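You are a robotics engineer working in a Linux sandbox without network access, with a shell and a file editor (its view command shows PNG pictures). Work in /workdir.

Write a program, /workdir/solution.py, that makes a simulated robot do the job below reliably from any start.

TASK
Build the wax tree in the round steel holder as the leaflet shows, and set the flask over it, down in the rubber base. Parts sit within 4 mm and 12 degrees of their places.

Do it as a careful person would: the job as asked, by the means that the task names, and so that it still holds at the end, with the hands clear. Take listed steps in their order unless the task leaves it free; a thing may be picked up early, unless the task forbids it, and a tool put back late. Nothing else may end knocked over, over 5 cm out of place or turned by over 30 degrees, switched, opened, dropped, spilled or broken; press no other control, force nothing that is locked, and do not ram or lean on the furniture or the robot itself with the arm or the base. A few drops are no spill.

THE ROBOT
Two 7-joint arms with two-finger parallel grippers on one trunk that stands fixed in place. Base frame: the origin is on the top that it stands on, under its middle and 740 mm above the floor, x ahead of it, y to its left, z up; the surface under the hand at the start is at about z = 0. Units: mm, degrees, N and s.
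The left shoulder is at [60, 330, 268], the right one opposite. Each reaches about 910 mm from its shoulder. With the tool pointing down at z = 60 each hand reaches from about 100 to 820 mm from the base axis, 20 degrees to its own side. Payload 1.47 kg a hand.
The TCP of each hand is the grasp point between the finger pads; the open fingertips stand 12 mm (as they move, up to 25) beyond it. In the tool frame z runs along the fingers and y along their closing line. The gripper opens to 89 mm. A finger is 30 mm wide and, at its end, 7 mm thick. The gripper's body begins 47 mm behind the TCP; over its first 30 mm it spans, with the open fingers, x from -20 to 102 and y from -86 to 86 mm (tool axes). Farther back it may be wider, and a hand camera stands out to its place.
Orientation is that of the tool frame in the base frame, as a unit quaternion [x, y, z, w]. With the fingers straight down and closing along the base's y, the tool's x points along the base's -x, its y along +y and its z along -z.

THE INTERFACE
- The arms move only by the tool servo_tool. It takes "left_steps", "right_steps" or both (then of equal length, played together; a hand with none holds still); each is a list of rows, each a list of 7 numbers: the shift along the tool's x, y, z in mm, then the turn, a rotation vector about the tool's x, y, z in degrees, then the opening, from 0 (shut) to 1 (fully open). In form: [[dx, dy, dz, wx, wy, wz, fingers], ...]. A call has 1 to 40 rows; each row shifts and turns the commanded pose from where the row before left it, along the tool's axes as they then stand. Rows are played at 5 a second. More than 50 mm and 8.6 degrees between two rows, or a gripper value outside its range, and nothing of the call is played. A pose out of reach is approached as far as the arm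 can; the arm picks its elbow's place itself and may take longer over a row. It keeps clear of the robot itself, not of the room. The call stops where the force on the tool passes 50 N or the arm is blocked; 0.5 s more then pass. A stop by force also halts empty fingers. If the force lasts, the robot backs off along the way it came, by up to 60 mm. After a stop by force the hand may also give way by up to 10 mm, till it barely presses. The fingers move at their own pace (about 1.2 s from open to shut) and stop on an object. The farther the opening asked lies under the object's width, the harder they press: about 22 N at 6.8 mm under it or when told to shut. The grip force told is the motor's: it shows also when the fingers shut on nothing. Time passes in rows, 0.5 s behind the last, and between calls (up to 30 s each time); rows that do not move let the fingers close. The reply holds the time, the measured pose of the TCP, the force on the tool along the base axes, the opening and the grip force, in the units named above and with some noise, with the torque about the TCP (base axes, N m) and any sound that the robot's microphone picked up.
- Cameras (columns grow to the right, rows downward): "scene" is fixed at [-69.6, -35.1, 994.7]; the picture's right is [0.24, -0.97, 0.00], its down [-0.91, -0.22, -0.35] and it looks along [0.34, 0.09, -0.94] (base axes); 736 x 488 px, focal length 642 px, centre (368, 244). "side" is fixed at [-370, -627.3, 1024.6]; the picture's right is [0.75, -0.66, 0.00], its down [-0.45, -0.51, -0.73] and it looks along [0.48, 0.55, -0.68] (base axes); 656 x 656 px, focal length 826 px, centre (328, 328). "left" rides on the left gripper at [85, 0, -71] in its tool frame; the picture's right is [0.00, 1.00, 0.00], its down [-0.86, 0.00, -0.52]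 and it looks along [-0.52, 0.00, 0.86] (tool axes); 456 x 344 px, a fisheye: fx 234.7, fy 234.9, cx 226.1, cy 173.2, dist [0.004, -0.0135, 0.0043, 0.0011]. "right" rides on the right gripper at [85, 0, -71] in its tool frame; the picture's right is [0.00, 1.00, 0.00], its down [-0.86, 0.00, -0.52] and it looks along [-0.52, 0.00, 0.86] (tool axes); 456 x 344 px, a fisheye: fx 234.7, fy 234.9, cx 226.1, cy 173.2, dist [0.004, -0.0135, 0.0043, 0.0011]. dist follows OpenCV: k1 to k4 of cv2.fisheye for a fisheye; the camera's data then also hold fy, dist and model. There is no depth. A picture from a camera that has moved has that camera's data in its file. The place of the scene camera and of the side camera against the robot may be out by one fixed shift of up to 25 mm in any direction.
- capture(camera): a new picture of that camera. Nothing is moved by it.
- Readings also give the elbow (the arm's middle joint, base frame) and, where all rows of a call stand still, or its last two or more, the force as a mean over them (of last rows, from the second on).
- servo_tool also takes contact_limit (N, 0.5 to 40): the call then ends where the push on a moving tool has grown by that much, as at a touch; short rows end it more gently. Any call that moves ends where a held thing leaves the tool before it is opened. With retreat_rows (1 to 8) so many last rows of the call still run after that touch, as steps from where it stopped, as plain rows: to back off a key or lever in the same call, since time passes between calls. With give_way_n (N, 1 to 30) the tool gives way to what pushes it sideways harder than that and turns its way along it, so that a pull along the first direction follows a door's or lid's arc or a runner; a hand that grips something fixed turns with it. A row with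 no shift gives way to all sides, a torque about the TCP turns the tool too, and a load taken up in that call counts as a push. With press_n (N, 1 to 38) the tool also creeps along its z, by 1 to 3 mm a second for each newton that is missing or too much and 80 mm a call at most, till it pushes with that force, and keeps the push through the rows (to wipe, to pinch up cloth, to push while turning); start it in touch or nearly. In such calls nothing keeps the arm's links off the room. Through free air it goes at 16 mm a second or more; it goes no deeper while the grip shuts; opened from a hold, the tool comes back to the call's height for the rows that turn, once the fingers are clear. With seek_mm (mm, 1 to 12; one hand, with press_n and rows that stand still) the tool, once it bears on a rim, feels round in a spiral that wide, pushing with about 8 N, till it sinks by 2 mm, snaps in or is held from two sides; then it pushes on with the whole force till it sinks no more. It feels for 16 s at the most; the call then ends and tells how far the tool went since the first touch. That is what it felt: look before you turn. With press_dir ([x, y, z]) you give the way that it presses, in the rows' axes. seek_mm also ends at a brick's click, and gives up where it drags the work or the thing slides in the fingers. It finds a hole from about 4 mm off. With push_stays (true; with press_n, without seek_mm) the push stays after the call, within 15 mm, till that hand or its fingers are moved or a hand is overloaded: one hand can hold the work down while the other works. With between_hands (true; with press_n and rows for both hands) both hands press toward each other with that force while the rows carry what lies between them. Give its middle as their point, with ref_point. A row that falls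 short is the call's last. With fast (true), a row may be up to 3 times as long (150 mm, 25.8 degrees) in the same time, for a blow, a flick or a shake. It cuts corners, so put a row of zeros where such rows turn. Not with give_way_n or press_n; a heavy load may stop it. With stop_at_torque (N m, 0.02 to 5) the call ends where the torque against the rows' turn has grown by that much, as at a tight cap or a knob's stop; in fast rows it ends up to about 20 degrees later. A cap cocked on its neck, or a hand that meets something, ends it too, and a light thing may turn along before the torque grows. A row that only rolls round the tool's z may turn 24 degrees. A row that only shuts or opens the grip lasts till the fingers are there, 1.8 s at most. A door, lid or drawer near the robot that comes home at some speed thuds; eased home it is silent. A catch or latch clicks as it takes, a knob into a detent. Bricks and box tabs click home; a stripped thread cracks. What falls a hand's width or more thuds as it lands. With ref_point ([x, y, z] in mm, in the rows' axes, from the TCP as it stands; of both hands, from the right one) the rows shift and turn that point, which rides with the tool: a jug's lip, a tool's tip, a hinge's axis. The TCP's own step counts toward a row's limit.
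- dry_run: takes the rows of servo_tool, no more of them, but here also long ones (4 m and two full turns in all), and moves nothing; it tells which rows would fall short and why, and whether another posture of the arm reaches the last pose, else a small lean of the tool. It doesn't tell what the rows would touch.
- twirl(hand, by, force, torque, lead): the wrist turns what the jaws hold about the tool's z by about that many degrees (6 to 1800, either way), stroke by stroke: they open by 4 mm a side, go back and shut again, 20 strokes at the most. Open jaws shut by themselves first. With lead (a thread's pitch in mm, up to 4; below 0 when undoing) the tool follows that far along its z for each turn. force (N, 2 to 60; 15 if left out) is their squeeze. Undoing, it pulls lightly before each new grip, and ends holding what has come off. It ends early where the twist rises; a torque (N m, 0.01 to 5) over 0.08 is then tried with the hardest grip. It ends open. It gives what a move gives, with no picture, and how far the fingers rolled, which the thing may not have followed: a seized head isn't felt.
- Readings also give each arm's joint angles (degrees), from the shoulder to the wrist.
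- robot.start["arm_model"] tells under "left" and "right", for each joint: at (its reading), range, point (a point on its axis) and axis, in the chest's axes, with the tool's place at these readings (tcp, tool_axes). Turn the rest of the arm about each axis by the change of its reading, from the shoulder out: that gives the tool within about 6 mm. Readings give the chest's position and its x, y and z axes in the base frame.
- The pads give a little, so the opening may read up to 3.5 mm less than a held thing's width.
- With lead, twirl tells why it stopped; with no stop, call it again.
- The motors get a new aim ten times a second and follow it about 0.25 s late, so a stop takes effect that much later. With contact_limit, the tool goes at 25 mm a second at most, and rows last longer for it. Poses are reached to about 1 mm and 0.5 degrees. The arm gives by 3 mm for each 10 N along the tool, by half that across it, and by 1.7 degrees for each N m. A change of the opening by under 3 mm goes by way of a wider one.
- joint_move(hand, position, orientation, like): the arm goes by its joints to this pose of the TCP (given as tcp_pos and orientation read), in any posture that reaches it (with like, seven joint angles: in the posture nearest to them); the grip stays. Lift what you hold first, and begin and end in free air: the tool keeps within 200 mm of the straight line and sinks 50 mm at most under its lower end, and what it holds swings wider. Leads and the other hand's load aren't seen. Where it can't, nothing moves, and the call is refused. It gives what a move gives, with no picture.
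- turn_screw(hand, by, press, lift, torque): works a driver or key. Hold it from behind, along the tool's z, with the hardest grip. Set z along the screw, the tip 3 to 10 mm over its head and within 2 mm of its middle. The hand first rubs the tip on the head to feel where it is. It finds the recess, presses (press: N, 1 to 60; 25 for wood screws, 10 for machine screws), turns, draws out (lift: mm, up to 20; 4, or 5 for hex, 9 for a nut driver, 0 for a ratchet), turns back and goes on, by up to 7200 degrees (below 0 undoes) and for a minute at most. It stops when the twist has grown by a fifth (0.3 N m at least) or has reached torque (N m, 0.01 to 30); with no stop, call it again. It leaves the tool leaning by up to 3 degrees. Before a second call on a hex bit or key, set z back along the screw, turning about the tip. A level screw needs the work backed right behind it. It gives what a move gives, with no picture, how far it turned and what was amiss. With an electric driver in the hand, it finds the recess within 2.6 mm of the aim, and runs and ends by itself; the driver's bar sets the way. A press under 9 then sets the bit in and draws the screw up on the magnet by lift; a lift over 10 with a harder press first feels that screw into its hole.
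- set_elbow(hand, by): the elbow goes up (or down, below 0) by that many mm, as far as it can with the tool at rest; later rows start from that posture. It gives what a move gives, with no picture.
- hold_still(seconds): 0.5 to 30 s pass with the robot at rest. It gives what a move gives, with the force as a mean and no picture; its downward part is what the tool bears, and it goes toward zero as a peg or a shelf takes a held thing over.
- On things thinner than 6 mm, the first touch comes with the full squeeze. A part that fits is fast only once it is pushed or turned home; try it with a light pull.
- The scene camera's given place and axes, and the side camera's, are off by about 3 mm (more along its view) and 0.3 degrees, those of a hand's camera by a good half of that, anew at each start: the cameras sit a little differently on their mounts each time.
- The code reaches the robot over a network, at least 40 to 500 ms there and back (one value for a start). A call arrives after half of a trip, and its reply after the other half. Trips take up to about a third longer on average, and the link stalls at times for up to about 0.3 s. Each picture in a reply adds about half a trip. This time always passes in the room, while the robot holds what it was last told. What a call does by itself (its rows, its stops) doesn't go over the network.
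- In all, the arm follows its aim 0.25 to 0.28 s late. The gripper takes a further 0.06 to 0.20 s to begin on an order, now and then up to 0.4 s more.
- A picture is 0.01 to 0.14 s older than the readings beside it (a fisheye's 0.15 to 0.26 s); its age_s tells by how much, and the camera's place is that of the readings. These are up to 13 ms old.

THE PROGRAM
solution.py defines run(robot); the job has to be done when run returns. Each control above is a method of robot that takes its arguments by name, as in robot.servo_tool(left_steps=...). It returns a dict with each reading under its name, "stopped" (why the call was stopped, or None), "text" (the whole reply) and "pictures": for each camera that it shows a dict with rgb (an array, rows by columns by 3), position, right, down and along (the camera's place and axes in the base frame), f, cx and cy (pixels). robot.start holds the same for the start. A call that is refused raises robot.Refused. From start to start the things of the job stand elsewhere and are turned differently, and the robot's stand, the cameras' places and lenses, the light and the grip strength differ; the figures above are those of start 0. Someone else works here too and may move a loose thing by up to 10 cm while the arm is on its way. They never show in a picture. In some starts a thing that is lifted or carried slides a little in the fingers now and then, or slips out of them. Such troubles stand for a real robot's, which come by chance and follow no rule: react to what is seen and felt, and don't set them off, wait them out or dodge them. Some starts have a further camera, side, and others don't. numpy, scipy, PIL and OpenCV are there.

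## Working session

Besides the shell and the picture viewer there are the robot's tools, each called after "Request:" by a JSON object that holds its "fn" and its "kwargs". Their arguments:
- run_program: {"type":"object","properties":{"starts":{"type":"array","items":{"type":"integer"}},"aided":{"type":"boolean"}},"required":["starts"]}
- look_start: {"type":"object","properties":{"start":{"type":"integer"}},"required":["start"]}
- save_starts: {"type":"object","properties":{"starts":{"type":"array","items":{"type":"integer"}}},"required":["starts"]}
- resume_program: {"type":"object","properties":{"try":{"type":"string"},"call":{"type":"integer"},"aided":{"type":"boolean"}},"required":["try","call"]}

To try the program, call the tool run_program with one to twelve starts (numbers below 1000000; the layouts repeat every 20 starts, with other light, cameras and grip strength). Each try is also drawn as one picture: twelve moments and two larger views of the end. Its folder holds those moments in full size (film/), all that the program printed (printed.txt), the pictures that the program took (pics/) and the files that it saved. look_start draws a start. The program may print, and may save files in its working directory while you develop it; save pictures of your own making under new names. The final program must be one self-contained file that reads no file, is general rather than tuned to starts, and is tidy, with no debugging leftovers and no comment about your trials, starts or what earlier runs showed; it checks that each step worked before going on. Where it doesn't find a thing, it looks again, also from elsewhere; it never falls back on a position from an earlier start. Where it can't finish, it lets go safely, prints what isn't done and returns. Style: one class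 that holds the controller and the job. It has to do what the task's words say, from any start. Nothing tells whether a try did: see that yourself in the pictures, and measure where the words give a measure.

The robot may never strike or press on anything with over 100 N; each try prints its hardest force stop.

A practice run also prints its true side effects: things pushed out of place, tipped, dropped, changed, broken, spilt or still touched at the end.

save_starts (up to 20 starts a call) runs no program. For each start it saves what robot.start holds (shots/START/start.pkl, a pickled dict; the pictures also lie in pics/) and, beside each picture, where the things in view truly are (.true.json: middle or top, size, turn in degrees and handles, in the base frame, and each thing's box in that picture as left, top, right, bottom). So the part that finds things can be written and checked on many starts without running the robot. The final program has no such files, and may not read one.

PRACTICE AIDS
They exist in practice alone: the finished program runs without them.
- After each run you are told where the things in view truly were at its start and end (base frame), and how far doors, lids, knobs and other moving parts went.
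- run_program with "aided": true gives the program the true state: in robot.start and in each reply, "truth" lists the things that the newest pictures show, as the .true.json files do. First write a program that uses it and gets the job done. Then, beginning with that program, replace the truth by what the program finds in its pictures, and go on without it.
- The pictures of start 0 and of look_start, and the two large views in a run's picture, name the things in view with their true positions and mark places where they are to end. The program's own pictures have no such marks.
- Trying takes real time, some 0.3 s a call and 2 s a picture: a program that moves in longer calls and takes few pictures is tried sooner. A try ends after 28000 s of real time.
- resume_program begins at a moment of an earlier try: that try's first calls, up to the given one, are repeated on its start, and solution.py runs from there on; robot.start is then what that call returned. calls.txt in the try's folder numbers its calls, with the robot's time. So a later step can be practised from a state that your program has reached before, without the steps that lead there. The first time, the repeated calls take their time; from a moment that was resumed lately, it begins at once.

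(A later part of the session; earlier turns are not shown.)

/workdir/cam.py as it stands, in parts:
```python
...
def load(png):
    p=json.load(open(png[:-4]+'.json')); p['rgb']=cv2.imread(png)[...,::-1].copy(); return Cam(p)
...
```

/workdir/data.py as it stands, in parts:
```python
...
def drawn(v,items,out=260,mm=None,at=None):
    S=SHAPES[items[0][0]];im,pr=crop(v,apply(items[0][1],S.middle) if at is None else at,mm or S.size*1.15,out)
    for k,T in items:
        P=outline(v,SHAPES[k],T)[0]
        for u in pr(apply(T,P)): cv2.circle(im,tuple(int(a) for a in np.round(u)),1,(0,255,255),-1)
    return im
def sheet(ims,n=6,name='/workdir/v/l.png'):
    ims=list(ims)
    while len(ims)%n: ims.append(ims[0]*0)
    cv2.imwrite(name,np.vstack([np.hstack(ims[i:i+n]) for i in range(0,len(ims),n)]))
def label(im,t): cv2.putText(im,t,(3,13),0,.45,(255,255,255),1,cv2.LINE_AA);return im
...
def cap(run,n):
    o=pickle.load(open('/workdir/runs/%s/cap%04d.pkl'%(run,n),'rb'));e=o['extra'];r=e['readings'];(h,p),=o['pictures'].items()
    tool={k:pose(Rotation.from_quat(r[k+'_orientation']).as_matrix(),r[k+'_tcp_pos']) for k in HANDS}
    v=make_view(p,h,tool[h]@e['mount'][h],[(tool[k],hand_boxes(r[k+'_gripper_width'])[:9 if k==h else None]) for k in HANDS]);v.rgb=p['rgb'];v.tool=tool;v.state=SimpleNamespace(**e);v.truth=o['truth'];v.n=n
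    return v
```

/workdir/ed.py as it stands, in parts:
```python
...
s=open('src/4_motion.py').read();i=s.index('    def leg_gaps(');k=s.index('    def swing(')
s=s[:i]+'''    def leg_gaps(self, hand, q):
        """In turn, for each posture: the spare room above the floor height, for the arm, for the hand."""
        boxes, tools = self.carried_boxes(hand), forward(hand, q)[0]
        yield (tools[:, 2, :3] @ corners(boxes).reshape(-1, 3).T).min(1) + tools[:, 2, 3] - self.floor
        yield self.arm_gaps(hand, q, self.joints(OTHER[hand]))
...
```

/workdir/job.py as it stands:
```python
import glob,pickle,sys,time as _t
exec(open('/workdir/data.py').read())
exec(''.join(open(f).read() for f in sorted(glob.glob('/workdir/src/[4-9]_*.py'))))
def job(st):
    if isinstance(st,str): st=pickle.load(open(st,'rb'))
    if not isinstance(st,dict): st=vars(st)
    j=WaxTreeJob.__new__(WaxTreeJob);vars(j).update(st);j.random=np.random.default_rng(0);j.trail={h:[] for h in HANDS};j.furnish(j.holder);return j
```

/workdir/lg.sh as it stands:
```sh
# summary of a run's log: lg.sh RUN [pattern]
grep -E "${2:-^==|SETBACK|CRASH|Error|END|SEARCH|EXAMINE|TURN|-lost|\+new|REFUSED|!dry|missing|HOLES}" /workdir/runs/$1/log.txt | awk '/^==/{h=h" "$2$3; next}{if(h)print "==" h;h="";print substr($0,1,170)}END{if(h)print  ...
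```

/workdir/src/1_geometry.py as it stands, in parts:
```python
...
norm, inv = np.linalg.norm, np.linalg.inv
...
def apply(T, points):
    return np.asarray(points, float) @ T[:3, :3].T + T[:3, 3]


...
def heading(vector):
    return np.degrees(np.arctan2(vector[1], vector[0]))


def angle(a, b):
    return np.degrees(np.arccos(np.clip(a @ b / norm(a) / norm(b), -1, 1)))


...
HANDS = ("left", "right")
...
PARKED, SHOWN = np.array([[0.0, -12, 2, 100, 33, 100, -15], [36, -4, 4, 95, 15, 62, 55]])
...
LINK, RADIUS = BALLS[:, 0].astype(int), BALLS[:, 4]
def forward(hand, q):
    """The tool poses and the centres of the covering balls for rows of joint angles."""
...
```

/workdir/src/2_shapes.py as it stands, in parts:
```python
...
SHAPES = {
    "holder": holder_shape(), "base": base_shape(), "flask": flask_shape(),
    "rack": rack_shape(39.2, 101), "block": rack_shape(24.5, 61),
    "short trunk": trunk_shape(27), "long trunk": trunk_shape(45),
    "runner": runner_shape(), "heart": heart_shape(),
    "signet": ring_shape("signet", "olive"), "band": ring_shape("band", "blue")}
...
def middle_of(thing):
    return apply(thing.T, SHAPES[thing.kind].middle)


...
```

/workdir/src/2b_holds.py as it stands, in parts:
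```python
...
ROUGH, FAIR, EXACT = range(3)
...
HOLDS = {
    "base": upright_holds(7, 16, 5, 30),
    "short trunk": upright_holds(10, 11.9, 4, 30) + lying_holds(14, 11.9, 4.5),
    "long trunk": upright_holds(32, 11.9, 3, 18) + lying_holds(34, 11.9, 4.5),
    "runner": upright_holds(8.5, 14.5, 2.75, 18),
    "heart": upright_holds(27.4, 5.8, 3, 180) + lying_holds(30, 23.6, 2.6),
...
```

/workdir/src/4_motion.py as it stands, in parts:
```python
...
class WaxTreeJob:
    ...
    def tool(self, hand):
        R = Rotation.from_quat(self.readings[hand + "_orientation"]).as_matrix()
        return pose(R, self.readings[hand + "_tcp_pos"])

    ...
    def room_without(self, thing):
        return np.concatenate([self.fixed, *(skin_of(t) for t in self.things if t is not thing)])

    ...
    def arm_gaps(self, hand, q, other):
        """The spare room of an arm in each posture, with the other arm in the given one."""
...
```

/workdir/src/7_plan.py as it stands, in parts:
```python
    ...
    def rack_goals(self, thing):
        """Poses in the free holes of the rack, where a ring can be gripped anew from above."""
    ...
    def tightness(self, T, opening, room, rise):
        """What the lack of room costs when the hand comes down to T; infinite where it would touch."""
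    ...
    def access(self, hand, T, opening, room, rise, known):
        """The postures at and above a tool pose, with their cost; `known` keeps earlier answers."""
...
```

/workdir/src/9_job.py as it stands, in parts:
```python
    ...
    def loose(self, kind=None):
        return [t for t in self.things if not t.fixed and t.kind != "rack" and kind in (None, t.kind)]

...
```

```bash
cd /workdir; chmod +x lg.sh; ./lg.sh 017_start1 | head -70; echo; sed -n 518,640p runs/017_start1/log.txt | cut -c1-170
```

```text
HOLES [ 19.5 -79.3] [ 19.3 -39.6] [19.5  0.1] [19.6 39.9] [19.4 79.7]
SURVEY missing [] 
== rubberbase shorttrunk lowerrunner signet1
   !REFUSED joint_move it found no way there; nothing moved
== signet2 signet3 signet4
SETBACK #434 signet 4 the signet has slid in the fingers
SETBACK #443 signet 4 the signet has slid in the fingers
SETBACK #452 signet 4 the signet has slid in the fingers
SETBACK #462 signet 4 the signet has slid in the fingers
SETBACK #508 signet 4 the signet did not go in
 -lost #573 signet[231.9 103.6  33.3] y179 t0 s0.60
 +new #632 signet[234.2 101.4  19.6] y-44 t82 s0.82L
EXAMINE #632 signet[234.2 101.4  19.6] y-44 t82 s0.82L
== signet5
SEARCH #678 ['signet']
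 +new #700 signet[368.  -29.7  11.9] y75 t81 s0.76L
EXAMINE #700 signet[368.  -29.7  11.9] y75 t81 s0.76L
SEARCH #709 ['signet']
 +new #723 signet[282.9 186.8  28.2] y-10 t62 s0.59L
EXAMINE #723 signet[282.9 186.8  28.2] y-10 t62 s0.59L
SEARCH #732 ['signet']
 +new #753 signet[366.2 -21.   19. ] y-164 t72 s0.74L
EXAMINE #753 signet[366.2 -21.   19. ] y-164 t72 s0.74L
SEARCH #763 ['signet']
 +new #775 signet[389.5 -62.8  15.8] y-175 t85 s0.61L
EXAMINE #775 signet[389.5 -62.8  15.8] y-175 t85 s0.61L
SEARCH #784 ['signet']
 +new #796 signet[400.2 -54.   28.5] y99 t47 s0.76L
EXAMINE #796 signet[400.2 -54.   28.5] y99 t47 s0.76L
SEARCH #805 ['signet']
 +new #814 signet[233.5 103.2  18.4] y-5 t85 s0.57
END 1799s #960 cpu 393

   #489 898s servo l [230.1 163.9  52. ] F [-0.5 -0.8  1. ] w 22.8 L3.0 TOUCH 
   #490 899s servo l [229.9 163.7  51.8] F [0.1 0.3 1. ] w 22.8 L5.0 TOUCH 
   #491 900s servo l [230.1 163.9  54. ] F [ 0.2  0.1 -0.3] w 22.8 L  
   #492 901s servo l [231.5 160.9  54.1] F [-0.1  0.6 -0.9] w 22.8 L4  
   #493 902s servo l [231.6 161.   51.8] F [-0.4  0.4  1.4] w 22.8 L3.0 TOUCH 
   #494 904s servo l [231.6 160.9  51.8] F [-0.2  0.   2. ] w 22.8 L5.0 TOUCH 
   #495 905s servo l [231.9 162.   53.8] F [0.7 0.3 0.4] w 22.8 L  
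   #496 906s servo l [231.6 164.2  55.3] F [ 0.5 -0.7 -0.3] w 22.8 L4  
   #497 907s servo l [231.7 163.9  55.3] F [-0.5 -0.2  0.2] w 22.8 L  
   #498 908s servo l [231.3 163.1  51.9] F [-1.   0.1 -0.1] w 22.8 L3.0 TOUCH 
   #499 910s servo l [231.3 163.1  51.9] F [ 0.5 -1.1  1.1] w 22.8 L5.0 TOUCH 
   #500 911s servo l [231.2 163.1  54.8] F [-0.8  1.1  0. ] w 22.8 L  
   #501 912s servo l [230.6 161.   54.8] F [ 0.6 -0.1 -0.6] w 22.8 L4  
   #502 913s servo l [229.5 161.2  54.6] F [0.8 0.7 0.1] w 22.8 L  
   #503 914s servo l [229.6 161.3  54.6] F [ 0.3  0.9 -0.3] w 22.8 L  
   #504 915s servo l [230.5 160.8  54.6] F [-0.4 -0.3 -0.5] w 22.8 L  
   #505 917s servo l [230.5 162.   51.9] F [-0.1 -0.5  0.6] w 22.8 L3.0 TOUCH 
   #506 918s servo l [230.5 161.7  51.9] F [-1.  -1.   1.3] w 22.8 L5.0 TOUCH 
   #507 919s servo l [230.4 162.   53.6] F [-0.6 -0.6 -0.4] w 22.8 L  
   #508 921s servo l [227.7 164.3 108.9] F [0.1 0.1 0.4] w 22.8 L  
SETBACK #508 signet 4 the signet did not go in
   #510 925s joint l [455.  -63.8 455.8] F [-1.  -0.2  0.6] w 22.8 [34 -4  6 95 15 62 55]  
   #512 capture left
   #513 capture right
 GAUGE #513 2 signet agree 0.72 dfoot [ 2.  -0.1  1.6] drot [0.1 5.3 0. ]
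   #514 932s joint l [227.7  81.6 101.2] F [-0.4  0.8 -0.6] w 22.8 [109   9 -41 134 -12  74 164]  
 INSERT #514 rack left yaw 180 lean 38
   #516 capture left
 GAUGE #516 1 signet agree 0.73 dfoot [3.9 1.4 2.6] drot [-2.5  9.  -0.7]
 slid 4.88
   #518 937s servo l [231.3  82.1  56.5] F [ 0.1 -0.6  0.1] w 22.8 L4  
   #519 938s servo l [231.7  80.7  56.6] F [ 0.4  0.5 -1. ] w 22.8 L  
   #520 939s servo l [231.5  80.5  54.2] F [ 0.3 -0.7 -0.1] w 22.8 L3.0 TOUCH 
   #521 941s servo l [231.6  80.5  54.1] F [-0.1  0.5  0.7] w 22.8 L5.0 TOUCH 
   #522 942s servo l [230.5  79.9  57. ] F [0.  0.6 0.3] w 22.8 L  
   #523 943s servo l [232.7  80.1  57. ] F [-0.3  0.  -1. ] w 22.8 L4  
   #524 944s servo l [233.2  81.3  56.8] F [ 0.4 -0.7  0.2] w 22.8 L  
   #525 945s servo l [233.4  80.8  54.2] F [ 0.4 -0.5  0.6] w 22.8 L3.0 TOUCH 
   #526 947s servo l [233.5  81.   54. ] F [-1.4  0.  -0.1] w 22.8 L5.0 TOUCH 
   #527 948s servo l [233.2  80.9  56.2] F [-0.5  0.1 -0.1] w 22.8 L  
   #528 949s servo l [229.8  81.3  57.2] F [-0.4  0.8 -0.7] w 22.8 L4  
   #529 950s servo l [229.7  81.3  55.7] F [-0.1 -0.4  0.2] w 22.8 L  
   #530 951s servo l [231.   80.8  56.1] F [1.  0.9 0. ] w 22.8 L  
   #531 952s servo l [229.5  80.3  56.1] F [ 0.9  1.  -0.4] w 22.8 L  
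   #532 954s servo l [229.3  80.1  53.8] F [-0.1 -0.4  0.7] w 22.8 L3.0 TOUCH 
   #533 955s servo l [229.4  80.3  53.6] F [ 0.1 -0.3  0.3] w 22.8 L5.0 TOUCH 
   #534 957s servo l [229.4  80.1  53.5] F [-0.3 -0.6  0.7] w 22.8 L5.0 TOUCH 
   #535 958s servo l [229.5  80.   53.5] F [-0.3  1.1  0.5] w 22.8 L5.0 TOUCH 
   #536 959s servo l [229.5  80.   53.5] F [-0.3 -0.1  1.4] w 22.8 L5.0 TOUCH 
   #537 961s servo l [230.6  81.2  56.5] F [ 0.3  0.4 -0.5] w 22.8 L  
   #538 962s servo l [231.1  82.9  56.6] F [-0.4  0.2 -0.3] w 22.8 L4  
   #539 963s servo l [230.9  82.   56.4] F [ 0.3 -1.1  0.1] w 22.8 L  
   #540 964s servo l [230.7  81.8  53.5] F [ 0.2 -0.1  1.5] w 22.8 L3.0 TOUCH 
   #541 966s servo l [230.9  81.9  53.3] F [0.9 0.6 0.2] w 22.8 L5.0 TOUCH 
   #542 967s servo l [230.6  80.7  52.8] F [0.6 0.4 0.9] w 22.8 L5.0 TOUCH 
   #543 969s servo l [230.7  80.4  52.8] F [ 0.1 -0.9  0.5] w 22.8 L5.0 TOUCH 
   #544 970s servo l [230.8  80.5  52.8] F [-0.6 -0.3  1.5] w 22.8 L5.0 TOUCH 
   #545 971s servo l [230.9  81.9  57.3] F [-0.1  0.3 -0.1] w 22.8 L  
   #546 972s servo l [232.   81.4  57.2] F [ 1.  -0.2  0.2] w 22.8 L4  
   #547 973s servo l [231.8  79.9  57.2] F [0.1 1.1 0.1] w 22.8 L  
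   #548 975s servo l [233.   80.   52.4] F [ 0.6 -0.2 -1. ] w 22.8 L3.0 TOUCH 
   #549 977s servo l [233.1  79.9  52.1] F [ 0.1 -0.5  0.7] w 22.8 L5.0 TOUCH 
   #550 978s servo l [232.3  79.9  51.5] F [-0.4  0.1 -0.1] w 22.8 L5.0 TOUCH 
   #551 980s servo l [232.5  79.4  51.1] F [-0.7 -0.5  0.7] w 22.8 L5.0 TOUCH 
   #552 981s servo l [232.5  79.8  51. ] F [0.2 1.  0.4] w 22.8 L5.0 TOUCH 
   #553 982s servo l [233.5  79.8  57.1] F [-0.1  0.3  0.5] w 22.8 L  
   #554 983s servo l [232.6  82.   57.3] F [ 0.4 -0.1  0. ] w 22.8 L4  
   #555 986s servo l [233.1  81.8  50.9] F [-0.1  0.  -0.6] w 22.8 L3.0 TOUCH 
   #556 987s servo l [233.   81.8  50.6] F [0.4 0.2 0.1] w 22.8 L5.0 TOUCH 
   #557 989s servo l [232.6  82.7  50.4] F [-0.4 -0.6  0.3] w 22.8 L5.0 TOUCH 
   #558 990s servo l [232.6  82.6  50.3] F [0.5 1.  0.2] w 22.8 L5.0 TOUCH 
   #559 991s servo l [232.5  82.4  49.7] F [-0.5 -0.1  0.3] w 22.8 L5.0 TOUCH 
   #560 993s servo l [232.5  83.8  57.2] F [-0.2  0.5  0.6] w 22.8 L  
   #561 994s servo l [230.4  81.3  56.9] F [-0.2 -0.2 -0.2] w 22.8 L4  
   #562 995s servo l [230.9  78.6  57.3] F [-0.8 -0.3 -0.5] w 22.8 L  
   #563 996s servo l [230.5  80.4  58.3] F [-1.2 -0.2 -1.1] w 22.8 L  
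   #564 997s servo l [231.6  79.9  58.4] F [0.3 0.3 0.7] w 22.8 L  
   #565 999s servo l [231.5  79.3  49.5] F [ 0.2  0.2 -0.1] w 22.8 L3.0 TOUCH 
   #566 1001s servo l [232.1  79.4  48.8] F [ 0.3 -1.   0.6] w 22.8 L5.0 TOUCH 
   #567 1002s servo l [232.1  79.   48.1] F [-0.2 -0.2  0.5] w 22.8 L5.0 TOUCH 
   #568 1004s servo l [231.   79.5  46.8] F [ 0.4 -0.6  1. ] w 22.8 L5.0 TOUCH 
 LETGO foot [232.  104.3   6.5] off [-0.6 -1.2  0.2]
   #569 1006s servo l [231.3  79.7  46.7] F [-0.1  0.4  0. ] w 29.1 L  
   #570 1008s servo l [226.4  79.9 100.9] F [-0.1 -0.8 -0.8] w 29.1 L  
   #571 1009s servo l [226.6  79.9 101.7] F [-0.4 -1.  -0.2] w 49.5 L  
   #573 capture left
 -lost #573 signet[231.9 103.6  33.3] y179 t0 s0.60
PICK #573 right signet[160.3 133.2   4.2] y162 t85 s0.93 tilt 40 cost 84 hold 30 aside
   #574 1029s joint l [424.8 176.9 440.8] F [-0.8  0.9 -0.7] w 49.5 [  1 -12   1 100  33 100 -15]  
   #575 1032s joint r [190.4 -20.5 493.3] F [ 0.7 -0.2  0.8] w 49.8 [ 23 -19  18  92  30 114 -12]  
   #576 1035s joint r [191.2  34.9 228.2] F [1.3 0.9 0. ] w 49.8 [ 36  66  80  71 -38 147  45]  
   #577 1037s joint r [161.9 138.3  84.5] F [0.1 0.4 0.6] w 49.8 [ 37  77  80  71 -51 118  38]  
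   #579 capture right
   #581 1041s servo r [161.9 138.4  84.9] F [ 0.3 -0.4  0.7] w 29.2 L  
   #582 1043s servo r [161.1 138.7  50.3] F [ 0.4  0.3 -0.9] w 29.2 L4  
   #583 1045s servo r [160.8 138.7  29.6] F [ 0.7  0.5 -0.1] w 29.2 L3  
   #584 1047s servo r [161.  138.8  29.7] F [ 0.5 -0.2 -1.3] w 22.8 L  
   #585 1049s servo r [160.7 139.3  84.6] F [-0.6  0.2  0.4] w 22.8 L  
 got w 22.8 (23.2) signet[159.6 133.4   4.2] y162 t85 s0.98
   #586 1060s joint r [160.7  63.5 142.9] F [-0.3  0.2 -1.3] w 22.8 [ 25  46  62  95 -21 102  32]  
   #587 1061s joint r [209.6 -27.3  85.3] F [ 0.1  0.3 -0.3] w 22.8 [ 18  22  38 123   5  76  25]  
   #589 1064s servo r [208.9 -26.8  41.2] F [1.  1.3 0. ] w 22.8 L3  
   #590 1066s servo r [210.2 -27.6  29.7] F [-0.2 -0.7  0.9] w 22.8 L2.5 TOUCH 
 LETGO foot [182.1 -43.8   1.9] off [ 0.4 -0.4 -0. ]
   #591 1068s servo r [210.1 -27.6  29.7] F [-0.2 -0.1  0.2] w 29.0 L  
   #592 1070s servo r [209.2 -27.   84.8] F [-0.5  0.1 -0.6] w 29.0 L  
   #593 1071s servo r [209.1 -27.   84.6] F [ 0.3 -0.7  0.7] w 50.3 L  
   #595 capture right
PICK #595 left signet[205.4 -30.    4.2] y119 t85 s0.98 tilt 50 cost 65 hold 40 rack
   #596 1078s joint r [ 424.8 -176.8  440.6] F [ 0.1 -0.1 -0.6] w 50.3 [ -4 -12   5 100  34 100 -16]  
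   #597 1080s joint l [393.9  71.3 341.6] F [ 0.  -0.4  0. ] w 49.5 [ -6   2  26 101  31  99 -60]  
   #598 1083s joint l [213.7 -24.7  83.3] F [-0.1  0.6 -0.8] w 49.5 [ -27   35   71  139   20   46 -122]  
   #600 capture left
   #602 1086s servo l [213.8 -24.7  83.2] F [-0.4  0.3 -0.4] w 28.9 L  
   #603 1089s servo l [212.8 -25.1  48.9] F [0.4 0.6 0. ] w 28.9 L4  
   #604 1090s servo l [214.3 -24.5  48.9] F [0.7 0.2 0.9] w 28.9 L  
   #605 1091s servo l [214.  -24.5  48.9] F [-0.1 -0.2 -0.3] w 28.9 L  
   #606 1092s servo l [214.  -24.5  48.9] F [0.5 0.7 0.2] w 28.9 L  
   #607 1094s servo l [213.  -26.5  28.8] F [ 0.3 -0.4 -0.5] w 28.9 L3  
   #608 1096s servo l [213.  -26.5  29. ] F [ 0.4 -0.5 -0.4] w 22.8 L  
   #609 1098s servo l [213.6 -25.7  84.5] F [0.7 0.1 0.1] w 22.8 L  
 got w 22.8 (23.2) signet[205.4 -29.8   4.2] y120 t85 s0.96
   #610 1099s joint r [ 424.8 -176.7  440.4] F [ 0.3  0.4 -0.6] w 50.3 [ -4 -12   5 100  34 100 -16]  
```

```bash
cd /workdir; cat > t23.py <<'E'
exec(open('/workdir/job.py').read())
run=sys.argv[1];ims=[]
for n in map(int,sys.argv[2:]):
    v=cap(run,n);s=v.state
    for h,l in s.load.items():
        if l:
            T=v.tool[h]@l.T;P=apply(T,SHAPES[l.kind].points);S=SHAPES[l.kind].points
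            c=apply(T,(S.min(0)+S.max(0))/2)
            for t in v.truth:
                if norm(np.array(t['centre'])-c)<15: print(n,v.hand,t['name'],'true-believed centre (tool)',v.tool[h][:3,:3].T@(np.array(t['centre'])-c),'world',np.array(t['centre'])-c,'tilt',t['tilt'],'%.1f'%angle(T[:3,2],Z),'yaw',t['yaw'],'%.1f'%heading(T[:,0]))
            ims.append(label(drawn(v,[(l.kind,T)],300,32),'%d %s'%(n,v.hand)))
sheet(ims,5)
E
OMP_NUM_THREADS=1 python t23.py 017_start1 434 439 440 443 447 448 452 457 458 462 467 468 471 512 513 516; python - <<'E'
import pickle
o=pickle.load(open('/workdir/runs/017_start1/cap0471.pkl','rb'))
for t in o['truth']:
    if 'rack' in t['name'] or 'sign' in t['name']: print(t)
print(o['extra']['holes'])
E
```

```text
434 left green signet pattern true-believed centre (tool) [-0.08  0.01  0.45] world [ 0.14  0.22 -0.38] tilt 0 0.2 yaw 149.0 150.1
439 left green signet pattern true-believed centre (tool) [-0.57  0.06  0.29] world [-0.46 -0.38 -0.25] tilt 50 50.0 yaw 107.0 108.0
440 right green signet pattern true-believed centre (tool) [-0.57  0.06  0.29] world [-0.46 -0.38 -0.25] tilt 50 50.0 yaw 107.0 108.0
443 left green signet pattern true-believed centre (tool) [-0.22  0.1   0.32] world [ 0.13  0.01 -0.38] tilt 4 0.1 yaw 150.0 149.9
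447 left green signet pattern true-believed centre (tool) [-0.06 -0.09  0.72] world [ 0.07 -0.28 -0.67] tilt 48 50.0 yaw 108.0 107.4
448 right green signet pattern true-believed centre (tool) [-0.06 -0.09  0.72] world [ 0.07 -0.28 -0.67] tilt 48 50.0 yaw 108.0 107.4
452 left green signet pattern true-believed centre (tool) [-0.09  0.32 -0.58] world [ 0.29 -0.47  0.38] tilt 3 0.2 yaw 179.0 179.8
457 left green signet pattern true-believed centre (tool) [ 0.19  1.04 -0.28] world [ 0.4  -0.66  0.77] tilt 48 46.7 yaw 108.0 106.9
458 right green signet pattern true-believed centre (tool) [ 0.19  1.04 -0.28] world [ 0.4  -0.66  0.77] tilt 48 46.7 yaw 108.0 106.9
462 left green signet pattern true-believed centre (tool) [ 0.01  0.49 -0.77] world [ 0.45 -0.53  0.6 ] tilt 4 0.2 yaw 179.0 -179.9
467 left green signet pattern true-believed centre (tool) [-0.31  0.35 -0.58] world [-0.31 -0.12  0.66] tilt 48 46.0 yaw 108.0 106.1
468 right green signet pattern true-believed centre (tool) [-0.31  0.35 -0.58] world [-0.31 -0.12  0.66] tilt 48 46.0 yaw 108.0 106.1
471 left green signet pattern true-believed centre (tool) [0.57 1.3  0.24] world [ 1.4  -0.16  0.3 ] tilt 7 0.1 yaw 149.0 150.0
512 left green signet pattern true-believed centre (tool) [0.57 1.29 0.37] world [ 0.96 -1.04  0.36] tilt 44 45.9 yaw 108.0 105.9
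513 right green signet pattern true-believed centre (tool) [0.57 1.29 0.37] world [ 0.96 -1.04  0.36] tilt 44 45.9 yaw 108.0 105.9
516 left green signet pattern true-believed centre (tool) [0.57 0.27 0.68] world [ 0.29  0.87 -0.17] tilt 8 0.0 yaw 179.0 180.0
{'name': 'green signet pattern', 'centre': [310.0, -70.0, 55.0], 'size': [23.0, 11.0, 40.0], 'yaw': -176.0, 'tilt': 6, 'foot_top_z': [34.0, 76.0]}
{'name': 'green signet pattern', 'centre': [363.0, -88.0, 55.0], 'size': [23.0, 11.0, 40.0], 'yaw': 142.0, 'tilt': 6, 'foot_top_z': [34.0, 76.0]}
{'name': 'green signet pattern', 'centre': [157.0, 126.0, 4.0], 'size': [23.0, 11.0, 40.0], 'yaw': 162.0, 'tilt': 85, 'foot_top_z': [-4.0, 11.0]}
{'name': 'green signet pattern', 'centre': [242.0, 186.0, 81.0], 'size': [23.0, 11.0, 40.0], 'yaw': 149.0, 'tilt': 7, 'foot_top_z': [60.0, 102.0]}
{'name': 'green signet pattern', 'centre': [361.0, -51.0, 55.0], 'size': [23.0, 11.0, 40.0], 'yaw': -143.0, 'tilt': 6, 'foot_top_z': [34.0, 76.0]}
[array([250.0879692 , 223.55849099,  14.19834434]), array([244.51466986, 184.23464629,  14.19914134]), array([238.56637051, 145.0358016 ,  14.19993834]), array([232.61807117, 105.5869569 ,  14.20073534]), array([227.04477182,  66.2631122 ,  14.20153234])]
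```

View /workdir/v/l.png

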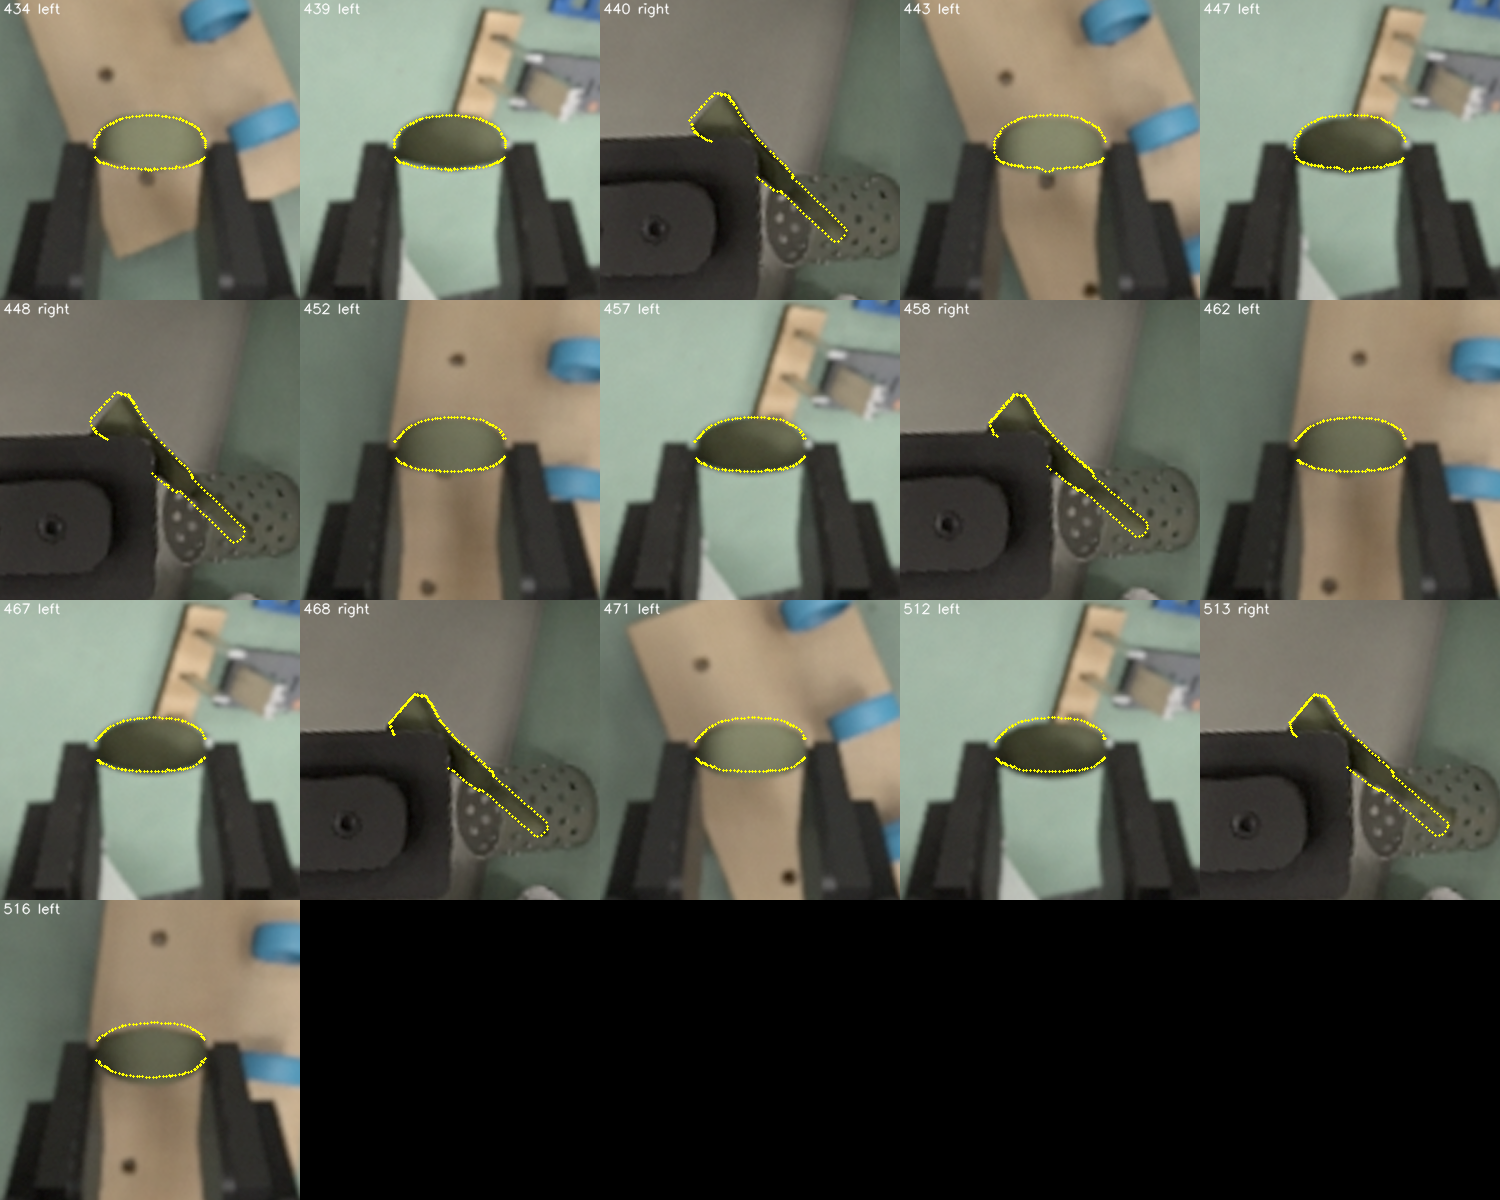

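```bash
cd /workdir; cat > t24.py <<'E'
exec(open('/workdir/job.py').read())
j=job(sys.argv[1]);k=sys.argv[2]
print('holder',j.holder,[ (t.kind,middle_of(t).round()) for t in j.things])
th=min(j.loose(k),key=lambda t:norm(middle_of(t)-j.holder));print(middle_of(th),heading(th.T[:,0]))
goals=j.rack_goals(th);print(len(goals),{tuple(g.T[:2,3].round()):round(g.cost) for g in goals})
room=j.room_without(th)
for grasp in HOLDS[k]:
    T=th.T@inv(grasp.grip)
    if grasp.grade<FAIR or T[2,2]>-0.35 or abs(T[2,1])>0.6 or grasp.grip[2,2]>-0.35: continue
    for hand in HANDS:
        way=j.access(hand,T,grasp.opening,room,55,{})
        n=[0,0,0];best=[]
        for g in goals:
            G=g.T@inv(grasp.grip);n[0]+=1
            if j.tightness(G,grasp.opening,j.room,55)<np.inf:
                n[1]+=1
                w=j.access(hand,G,grasp.opening,j.room,55,{})
                if w: n[2]+=1;best.append((round(w.cost),round(heading(g.T[:,0])),round(g.T[1,3])))
        print('tilt %.0f'%angle(T[:3,2],-Z),'lean %.0f'%angle(grasp.grip[:3,2],-Z),'x %.2f'%grasp.grip[0,2],hand,'pick',way and round(way.cost),n,sorted(best)[:4])
E
OMP_NUM_THREADS=1 python t24.py runs/017_start1/state0421.pkl signet; grep -l "something outside" runs/01*/log.txt; grep -B6 -A4 "something outside" runs/01*/log.txt | cut -c1-260 | head -50
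```

```text
holder [336.95 -70.02   0.02] [('holder', array([337., -70.,   7.])), ('block', array([393.,  94.,  14.])), ('flask', array([231., 351.,  65.])), ('rack', array([258., 142.,  14.])), ('runner', array([ 146., -161.,    6.])), ('heart', array([ 461., -136.,   22.])), ('band', array([289., 217.,  33.])), ('band', array([284., 178.,  33.])), ('band', array([278., 139.,  33.])), ('band', array([271.,  98.,  33.])), ('band', array([266.,  59.,  33.])), ('signet', array([161., 133.,   4.])), ('long trunk', array([ 249., -179.,   22.])), ('base', array([336., -71.,  14.])), ('short trunk', array([337., -70.,  27.])), ('runner', array([338., -70.,  39.])), ('signet', array([361., -53.,  62.])), ('signet', array([309., -71.,  62.])), ('signet', array([361., -87.,  62.])), ('signet', array([205., -30.,   4.]))]
[205.26 -30.11   4.23] 29.826276692209962
60 {(np.float64(250.0), np.float64(224.0)): 22, (np.float64(245.0), np.float64(184.0)): 18, (np.float64(239.0), np.float64(145.0)): 15, (np.float64(233.0), np.float64(106.0)): 17, (np.float64(227.0), np.float64(66.0)): 19}
tilt 20 lean 65 x -0.91 left pick 67 [60, 0, 0] []
tilt 20 lean 65 x -0.91 right pick 57 [60, 0, 0] []
tilt 30 lean 55 x -0.82 left pick 67 [60, 0, 0] []
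tilt 30 lean 55 x -0.82 right pick 69 [60, 0, 0] []
tilt 40 lean 45 x -0.71 left pick 67 [60, 0, 0] []
tilt 40 lean 45 x -0.71 right pick 87 [60, 0, 0] []
tilt 50 lean 35 x -0.57 left pick None [60, 31, 21] [(20, -90, 184), (20, -90, 224), (22, -90, 66), (26, 150, 66)]
tilt 50 lean 35 x -0.57 right pick None [60, 31, 18] [(29, -90, 66), (35, -90, 106), (38, -90, 145), (42, 0, 66)]
tilt 57 lean 28 x -0.47 left pick None [60, 34, 30] [(24, -90, 106), (24, -90, 145), (26, -90, 224), (28, -90, 184)]
tilt 57 lean 28 x -0.47 right pick None [60, 34, 23] [(29, -90, 66), (31, -90, 106), (31, 0, 66), (44, 0, 106)]
tilt 20 lean 65 x 0.91 left pick 18 [60, 0, 0] []
tilt 20 lean 65 x 0.91 right pick 52 [60, 0, 0] []
tilt 30 lean 55 x 0.82 left pick 13 [60, 0, 0] []
tilt 30 lean 55 x 0.82 right pick 55 [60, 0, 0] []
tilt 40 lean 45 x 0.71 left pick 9 [60, 0, 0] []
tilt 40 lean 45 x 0.71 right pick 102 [60, 0, 0] []
tilt 50 lean 35 x 0.57 left pick None [60, 35, 25] [(58, -90, 66), (59, 150, 224), (61, 150, 66), (61, 150, 106)]
tilt 50 lean 35 x 0.57 right pick None [60, 35, 21] [(44, -90, 66), (49, -90, 106), (51, -90, 145), (52, 150, 66)]
tilt 57 lean 28 x 0.47 left pick None [60, 35, 31] [(53, 150, 145), (53, 150, 184), (53, 150, 224), (55, 120, 145)]
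tilt 57 lean 28 x 0.47 right pick None [60, 35, 24] [(43, -90, 66), (44, -90, 106), (49, 150, 145), (51, 150, 66)]
runs/017_start14/log.txt
runs/017_start14/log.txt-   #454 711s joint l [136.6 103.9 224.5] F [-0.3  0.1 -0.6] w 23.3 [ 44   7  -6 130  31 113 -25]  
runs/017_start14/log.txt-   #455 714s joint l [454.5 -64.  455.4] F [ 0.7 -0.3  0.6] w 23.3 [37 -4  3 95 15 62 55]  
runs/017_start14/log.txt-   #457 capture left
runs/017_start14/log.txt-   #458 capture right
runs/017_start14/log.txt- GAUGE #458 2 signet agree 0.69 dfoot [-0.1  0.9 -0.1] drot [-1.6  1.4  1.2]
runs/017_start14/log.txt-   #459 726s joint l [423.1 176.3 440. ] F [-0.7  0.3 -0.1] w 23.3 [  1 -12   2 100  33 100 -15]  
runs/017_start14/log.txt:   #460 729s joint l [403.7 105.7 338.6] F [ 0.6 -0.9 -0.5] w 23.3 [ 26 -31  -1 136  20  54  20] stopped (left hand): the arm was blocked (forearm on something outside); the commanded pose is now the measured one 
runs/017_start14/log.txt-SETBACK #460 signet 4 the left arm was stopped on its way
runs/017_start14/log.txt-   #462 740s joint l [489.2  80.7 315.3] F [ 0.5 -0.2  1. ] w 23.3 [-10 -29  38 149 -31   0  30]  
runs/017_start14/log.txt-   #463 743s joint l [218.   19.2 130. ] F [0.4 0.5 0.2] w 23.3 [-41 -22  70 162 -87 -51  42]  
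runs/017_start14/log.txt-   #464 745s joint l [218.5  19.4  84.7] F [-0.5  0.9  0. ] w 23.3 [-16   3  47 170 -65 -33   9]  
```

```bash
cd /workdir; grep -A14 "INSERT.*rack" runs/017_start14/log.txt | cut -c1-130 | head -110
```

```text
 INSERT #169 rack left yaw 150 lean 46
   #171 capture left
 GAUGE #171 1 signet agree 0.77 dfoot [-0.5 -0.1  0.5] drot [1.1 0.6 0.6]
 slid 0.12
   #173 281s servo l [268.4  78.6  51.5] F [-0.3  0.4 -0.4] w 22.8 L4  
   #174 282s servo l [267.   79.5  50.5] F [-0.2  0.6 -0.8] w 22.8 L  
   #175 283s servo l [268.3  78.8  50.5] F [-0.6  0.5 -0.6] w 22.8 L  
   #176 284s servo l [267.   78.6  50.4] F [-0.2  1.  -0.4] w 22.8 L  
   #177 286s servo l [267.5  78.8  40.5] F [0.6 0.5 0.9] w 22.8 L3.0 TOUCH 
 LETGO foot [282.  101.1   6.2] off [-0.  -0.1 -0.1]
   #178 288s servo l [267.4  78.8  40.4] F [-0.3 -0.3  0. ] w 29.0 L  
   #179 290s servo l [266.   78.9  96.6] F [-0.2 -0.2  0.2] w 29.0 L  
   #180 291s servo l [265.9  79.2  96.2] F [0.1 0.3 0.4] w 49.9 L  
   #182 capture left
PICK #182 left signet[281.5 100.9  33.3] y148 t0 s0.82 tilt 0 cost 31 hold 0 seat
--
 INSERT #283 rack left yaw 150 lean 46
   #285 capture left
 GAUGE #285 1 signet agree 0.80 dfoot [-0.6 -0.   0.6] drot [2.  0.1 1.5]
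 slid 0.12
   #287 450s servo l [268.5  80.2  50.1] F [-0.8  0.4  0.6] w 23.1 L4  
   #288 451s servo l [267.   80.1  50.6] F [ 0.2  0.2 -1. ] w 23.1 L  
   #289 452s servo l [268.5  79.3  50.6] F [-0.6 -0.1 -0.3] w 23.1 L  
   #290 452s servo l [267.4  79.2  50.4] F [ 0.   0.1 -0.7] w 23.1 L  
   #291 454s servo l [267.3  79.5  45.7] F [-1.2 -0.7 -0.2] w 23.1 L3.0 TOUCH 
   #292 456s servo l [267.6  79.2  42.1] F [-0.2  0.3  0.1] w 23.1 L5.0 TOUCH 
   #293 458s servo l [267.6  79.2  42.2] F [ 0.2 -0.2  0.6] w 23.1 L5.0 TOUCH 
   #294 459s servo l [267.6  79.2  42.2] F [0.2 1.3 0.1] w 23.1 L5.0 TOUCH 
   #295 460s servo l [267.5  78.9  42. ] F [-0.8 -0.9  1.2] w 23.1 L5.0 TOUCH 
 LETGO foot [281.7 100.4   8.1] off [-0.3 -0.9  1.8]
   #296 462s servo l [267.5  78.9  41.9] F [ 0.1  0.1 -0.9] w 28.7 L  
--
 INSERT #347 rack left yaw 150 lean 46
   #349 capture left
 GAUGE #349 1 signet agree 0.72 dfoot [-1.5  0.3 -1.6] drot [-1.3 -4.   0.4]
SETBACK #349 signet 3 the signet has slid in the fingers
   #351 545s joint l [454.6 -63.4 455.2] F [-0.5  0.   1. ] w 22.7 [34 -4  6 95 15 62 55]  
   #353 capture left
   #354 capture right
 GAUGE #354 2 signet agree 0.74 dfoot [-0.1 -0.3  0.1] drot [0.4 0.  0.5]
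   #355 551s joint l [254.3 160.   95.2] F [-0.2 -0.2 -0.1] w 22.7 [ -9 -39  84 156   0  55 125]  
 INSERT #355 rack left yaw 150 lean 46
   #357 capture left
 GAUGE #357 1 signet agree 0.72 dfoot [-1.5  0.1 -1.6] drot [-1.6 -4.2  1.3]
SETBACK #357 signet 3 the signet has slid in the fingers
   #359 558s joint l [454.6 -64.1 456.7] F [ 0.3 -0.3  0.1] w 22.7 [33 -4  7 95 16 62 55]  
   #361 capture left
   #362 capture right
 GAUGE #362 2 signet agree 0.72 dfoot [ 0.1 -0.   0.4] drot [-0.2  0.4  0.2]
   #363 564s joint l [254.1 159.5  95.8] F [ 0.4 -0.1 -0.2] w 22.7 [ -8 -40  84 156   2  55 124]  
 INSERT #363 rack left yaw 150 lean 46
   #365 capture left
 GAUGE #365 1 signet agree 0.73 dfoot [-1.8  0.1 -1.9] drot [-1.2 -4.5  0.7]
SETBACK #365 signet 3 the signet has slid in the fingers
   #367 571s joint l [454.3 -64.4 455.9] F [-0.5  0.3 -0.4] w 22.7 [34 -4  6 95 15 62 55]  
   #369 capture left
   #370 capture right
 GAUGE #370 2 signet agree 0.75 dfoot [-0.1  0.2 -0.6] drot [ 0.1 -0.5 -0.6]
   #371 577s joint l [254.5 159.3  96. ] F [-0.3  0.  -0.5] w 22.7 [ -9 -38  84 156  -1  55 125]  
 INSERT #371 rack left yaw 150 lean 46
   #373 capture left
 GAUGE #373 1 signet agree 0.74 dfoot [-1.5  0.5 -1.6] drot [-1.8 -4.1  0.1]
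SETBACK #373 signet 3 the signet has slid in the fingers
   #375 584s joint l [454.2 -63.9 456. ] F [-0.6  0.2  0.4] w 22.7 [35 -4  5 95 15 62 55]  
   #377 capture left
   #378 capture right
 GAUGE #378 2 signet agree 0.73 dfoot [-0.2 -0.3 -0.1] drot [ 0.9 -0.2  0.4]
   #379 589s joint l [253.2 162.   94.9] F [-0.2  0.6  0.2] w 22.7 [ -7 -40  84 157   0  55 125]  
 INSERT #379 rack left yaw 150 lean 46
   #381 capture left
 GAUGE #381 1 signet agree 0.76 dfoot [-1.4  0.7 -1.5] drot [-2.4 -4.   0.1]
 slid 2.16
   #383 594s servo l [257.5 158.4  51. ] F [-0.6  0.4 -0.1] w 22.7 L4  
   #384 596s servo l [257.5 159.1  47.9] F [ 0.2  0.5 -0.4] w 22.7 L3.0 TOUCH 
   #385 597s servo l [257.5 158.4  47.8] F [-0.5 -0.5  1.3] w 22.7 L5.0 TOUCH 
   #386 598s servo l [257.4 158.5  47.8] F [-0.5  0.3  0.1] w 22.7 L5.0 TOUCH 
   #387 599s servo l [257.4 158.2  47.8] F [ 0.2 -0.4  0.5] w 22.7 L5.0 TOUCH 
   #388 601s servo l [257.3 158.3  47.8] F [0.3 0.6 0.5] w 22.7 L5.0 TOUCH 
   #389 602s servo l [256.8 158.9  51. ] F [-0.5 -0.1 -0.1] w 22.7 L  
   #390 603s servo l [257.9 159.2  50.9] F [-0.2  0.1 -0.7] w 22.7 L4  
   #391 604s servo l [258.  159.2  50.9] F [0.4 0.3 0.5] w 22.7 L  
   #392 605s servo l [258.  159.2  50.9] F [ 0.3 -0.1 -0.5] w 22.7 L  
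   #393 606s servo l [259.4 158.6  51. ] F [ 0.7 -0.1  0.1] w 22.7 L  
--
 INSERT #492 rack left yaw 150 lean 46
   #494 capture left
 GAUGE #494 1 signet agree 0.79 dfoot [-0.7 -0.1  0.7] drot [1.1 0.1 0.8]
 slid 0.16
   #496 794s servo l [268.   79.4  50.6] F [ 0.  -0.6 -0.2] w 22.6 L4  
   #497 796s servo l [268.5  78.9  46.1] F [-0.7  0.7  0.6] w 22.6 L3.0 TOUCH 
   #498 798s servo l [268.2  79.   42.1] F [ 0.  -0.5  0.4] w 22.6 L5.0 TOUCH 
   #499 800s servo l [268.1  79.   42.1] F [-0.3  0.2  0.9] w 22.6 L5.0 TOUCH 
   #500 801s servo l [268.   79.   42.1] F [ 1.1 -0.3  0.4] w 22.6 L5.0 TOUCH 
   #501 802s servo l [267.9  79.   42.1] F [ 0.4 -0.3  1.4] w 22.6 L5.0 TOUCH 
   #502 804s servo l [268.5  79.8  50. ] F [-0.3  0.3  0. ] w 22.6 L  
   #503 805s servo l [269.8  80.6  50.1] F [ 0.5 -0.7  0.2] w 22.6 L4  
   #504 806s servo l [269.8  79.3  50. ] F [-0.1  1.1  0.2] w 22.6 L  
   #505 807s servo l [270.1  79.   47.8] F [ 0.1 -0.2 -0.1] w 22.6 L3.0 TOUCH 
   #506 809s servo l [270.   78.9  47.8] F [-1.2  0.   0.4] w 22.6 L5.0 TOUCH 
--
 INSERT #600 rack left yaw 150 lean 46
   #602 capture left
 GAUGE #602 1 signet agree 0.74 dfoot [-1.7 -0.  -1.9] drot [-1.3 -4.7  1.6]
SETBACK #602 signet 5 the signet has slid in the fingers
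   #604 982s joint l [455.2 -64.5 455.8] F [-0.2 -0.3  0.4] w 22.6 [33 -4  7 95 16 62 54]  
   #606 capture left
   #607 capture right
 GAUGE #607 2 signet agree 0.72 dfoot [ 0.1 -0.6 -0.1] drot [ 0.9 -0.1  0.5]
   #608 987s joint l [254.2 161.8  96.6] F [-0.7  0.   0.4] w 22.6 [ -8 -40  84 157   1  55 123]  
 INSERT #608 rack left yaw 150 lean 46
```

```bash
cd /workdir; sed -n 459,464p runs/017_start14/calls.txt | cut -c1-420; ls runs/017_start14 | grep -v -E "^cap|^state"
```

```text
459 726.3 s joint_move
460 728.8 s joint_move
461 730.0 s hold_still
462 740.1 s joint_move
463 743.2 s joint_move
464 745.2 s joint_move
calls.txt
film
film.png
log.txt
pics
printed.txt
solution.py
```

```bash
cd /workdir; cat > t25.py <<'E'
exec(open('/workdir/job.py').read())
j=job('runs/017_start14/state0460.pkl') if glob.glob('runs/017_start14/state0460.pkl') else job('runs/017_start14/state0461.pkl')
print(j.holder,j.walls)
a=np.array([1,-12,2,100,33,100,-15.]);b=np.array([26,-31,-1,136,20,54,20.])
for s in (0,.25,.5,.75,1,1.25,1.5,2):
    q=a+(b-a)*s;T,C=forward('left',q)
    print(s,q.round(),T[0,:3,3].round(),'ymax',(C[0,:,1]+RADIUS).max().round(),(C[0,:,1]+RADIUS).argmax(),j.arm_gaps('left',q,PARKED))
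for q in ([-10,-29,38,149,-31,0,30],[-41,-22,70,162,-87,-51,42],[2,-38,77,159,2,58,126],[-9,-39,84,156,0,55,125]):
    T,C=forward('left',np.array(q,float));print(q,(C[0,:,1]+RADIUS).max().round(),(C[0,:,1]+RADIUS).argmax(),C[0,(C[0,:,1]+RADIUS).argmax()].round())
T,C=forward('left',b);print(np.c_[LINK,C[0],RADIUS].round()[8:20])
E
ls runs/017_start14/state04[56]*; OMP_NUM_THREADS=1 python t25.py
```

```text
runs/017_start14/state0453.pkl
runs/017_start14/state0461.pkl
[337.   -69.97   0.01] [737.   485.03]
0 [  1. -12.   2. 100.  33. 100. -15.] [422. 170. 440.] ymax 464.0 12 [20.81]
0.25 [  7. -17.   1. 109.  30.  88.  -6.] [423. 152. 411.] ymax 468.0 12 [16.83]
0.5 [ 14. -22.   0. 118.  26.  77.   2.] [421. 137. 384.] ymax 477.0 12 [8.47]
0.75 [ 20. -26.  -0. 127.  23.  66.  11.] [415. 123. 360.] ymax 489.0 12 [-3.89]
1 [ 26. -31.  -1. 136.  20.  54.  20.] [406. 110. 339.] ymax 505.0 12 [-19.7]
1.25 [ 32. -36.  -2. 145.  17.  42.  29.] [392.  96. 320.] ymax 523.0 12 [-38.22]
1.5 [ 38. -40.  -2. 154.  14.  31.  38.] [374.  80. 304.] ymax 544.0 12 [-58.62]
2 [ 51. -50.  -4. 172.   7.   8.  55.] [315.  50. 279.] ymax 586.0 12 [-101.19]
[-10, -29, 38, 149, -31, 0, 30] 404.0 12 [ -3. 358. 571.]
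[-41, -22, 70, 162, -87, -51, 42] 390.0 0 [ 60. 330.  33.]
[2, -38, 77, 159, 2, 58, 126] 390.0 0 [ 60. 330.  33.]
[-9, -39, 84, 156, 0, 55, 125] 390.0 0 [ 60. 330.  33.]
[[  1.  -0. 359. 379.  48.]
 [  1. -23. 371. 422.  48.]
 [  2. -31. 375. 487.  48.]
 [  2. -35. 377. 546.  48.]
 [  3.   3. 459. 545.  46.]
 [  3.  22. 451. 620.  46.]
 [  3.  72. 383. 600.  45.]
 [  3.  94. 317. 588.  45.]
 [  4. 139. 296. 575.  44.]
 [  4. 188. 304. 553.  40.]
 [  4. 242. 314. 528.  34.]
 [  4. 307. 294. 507.  36.]]
```

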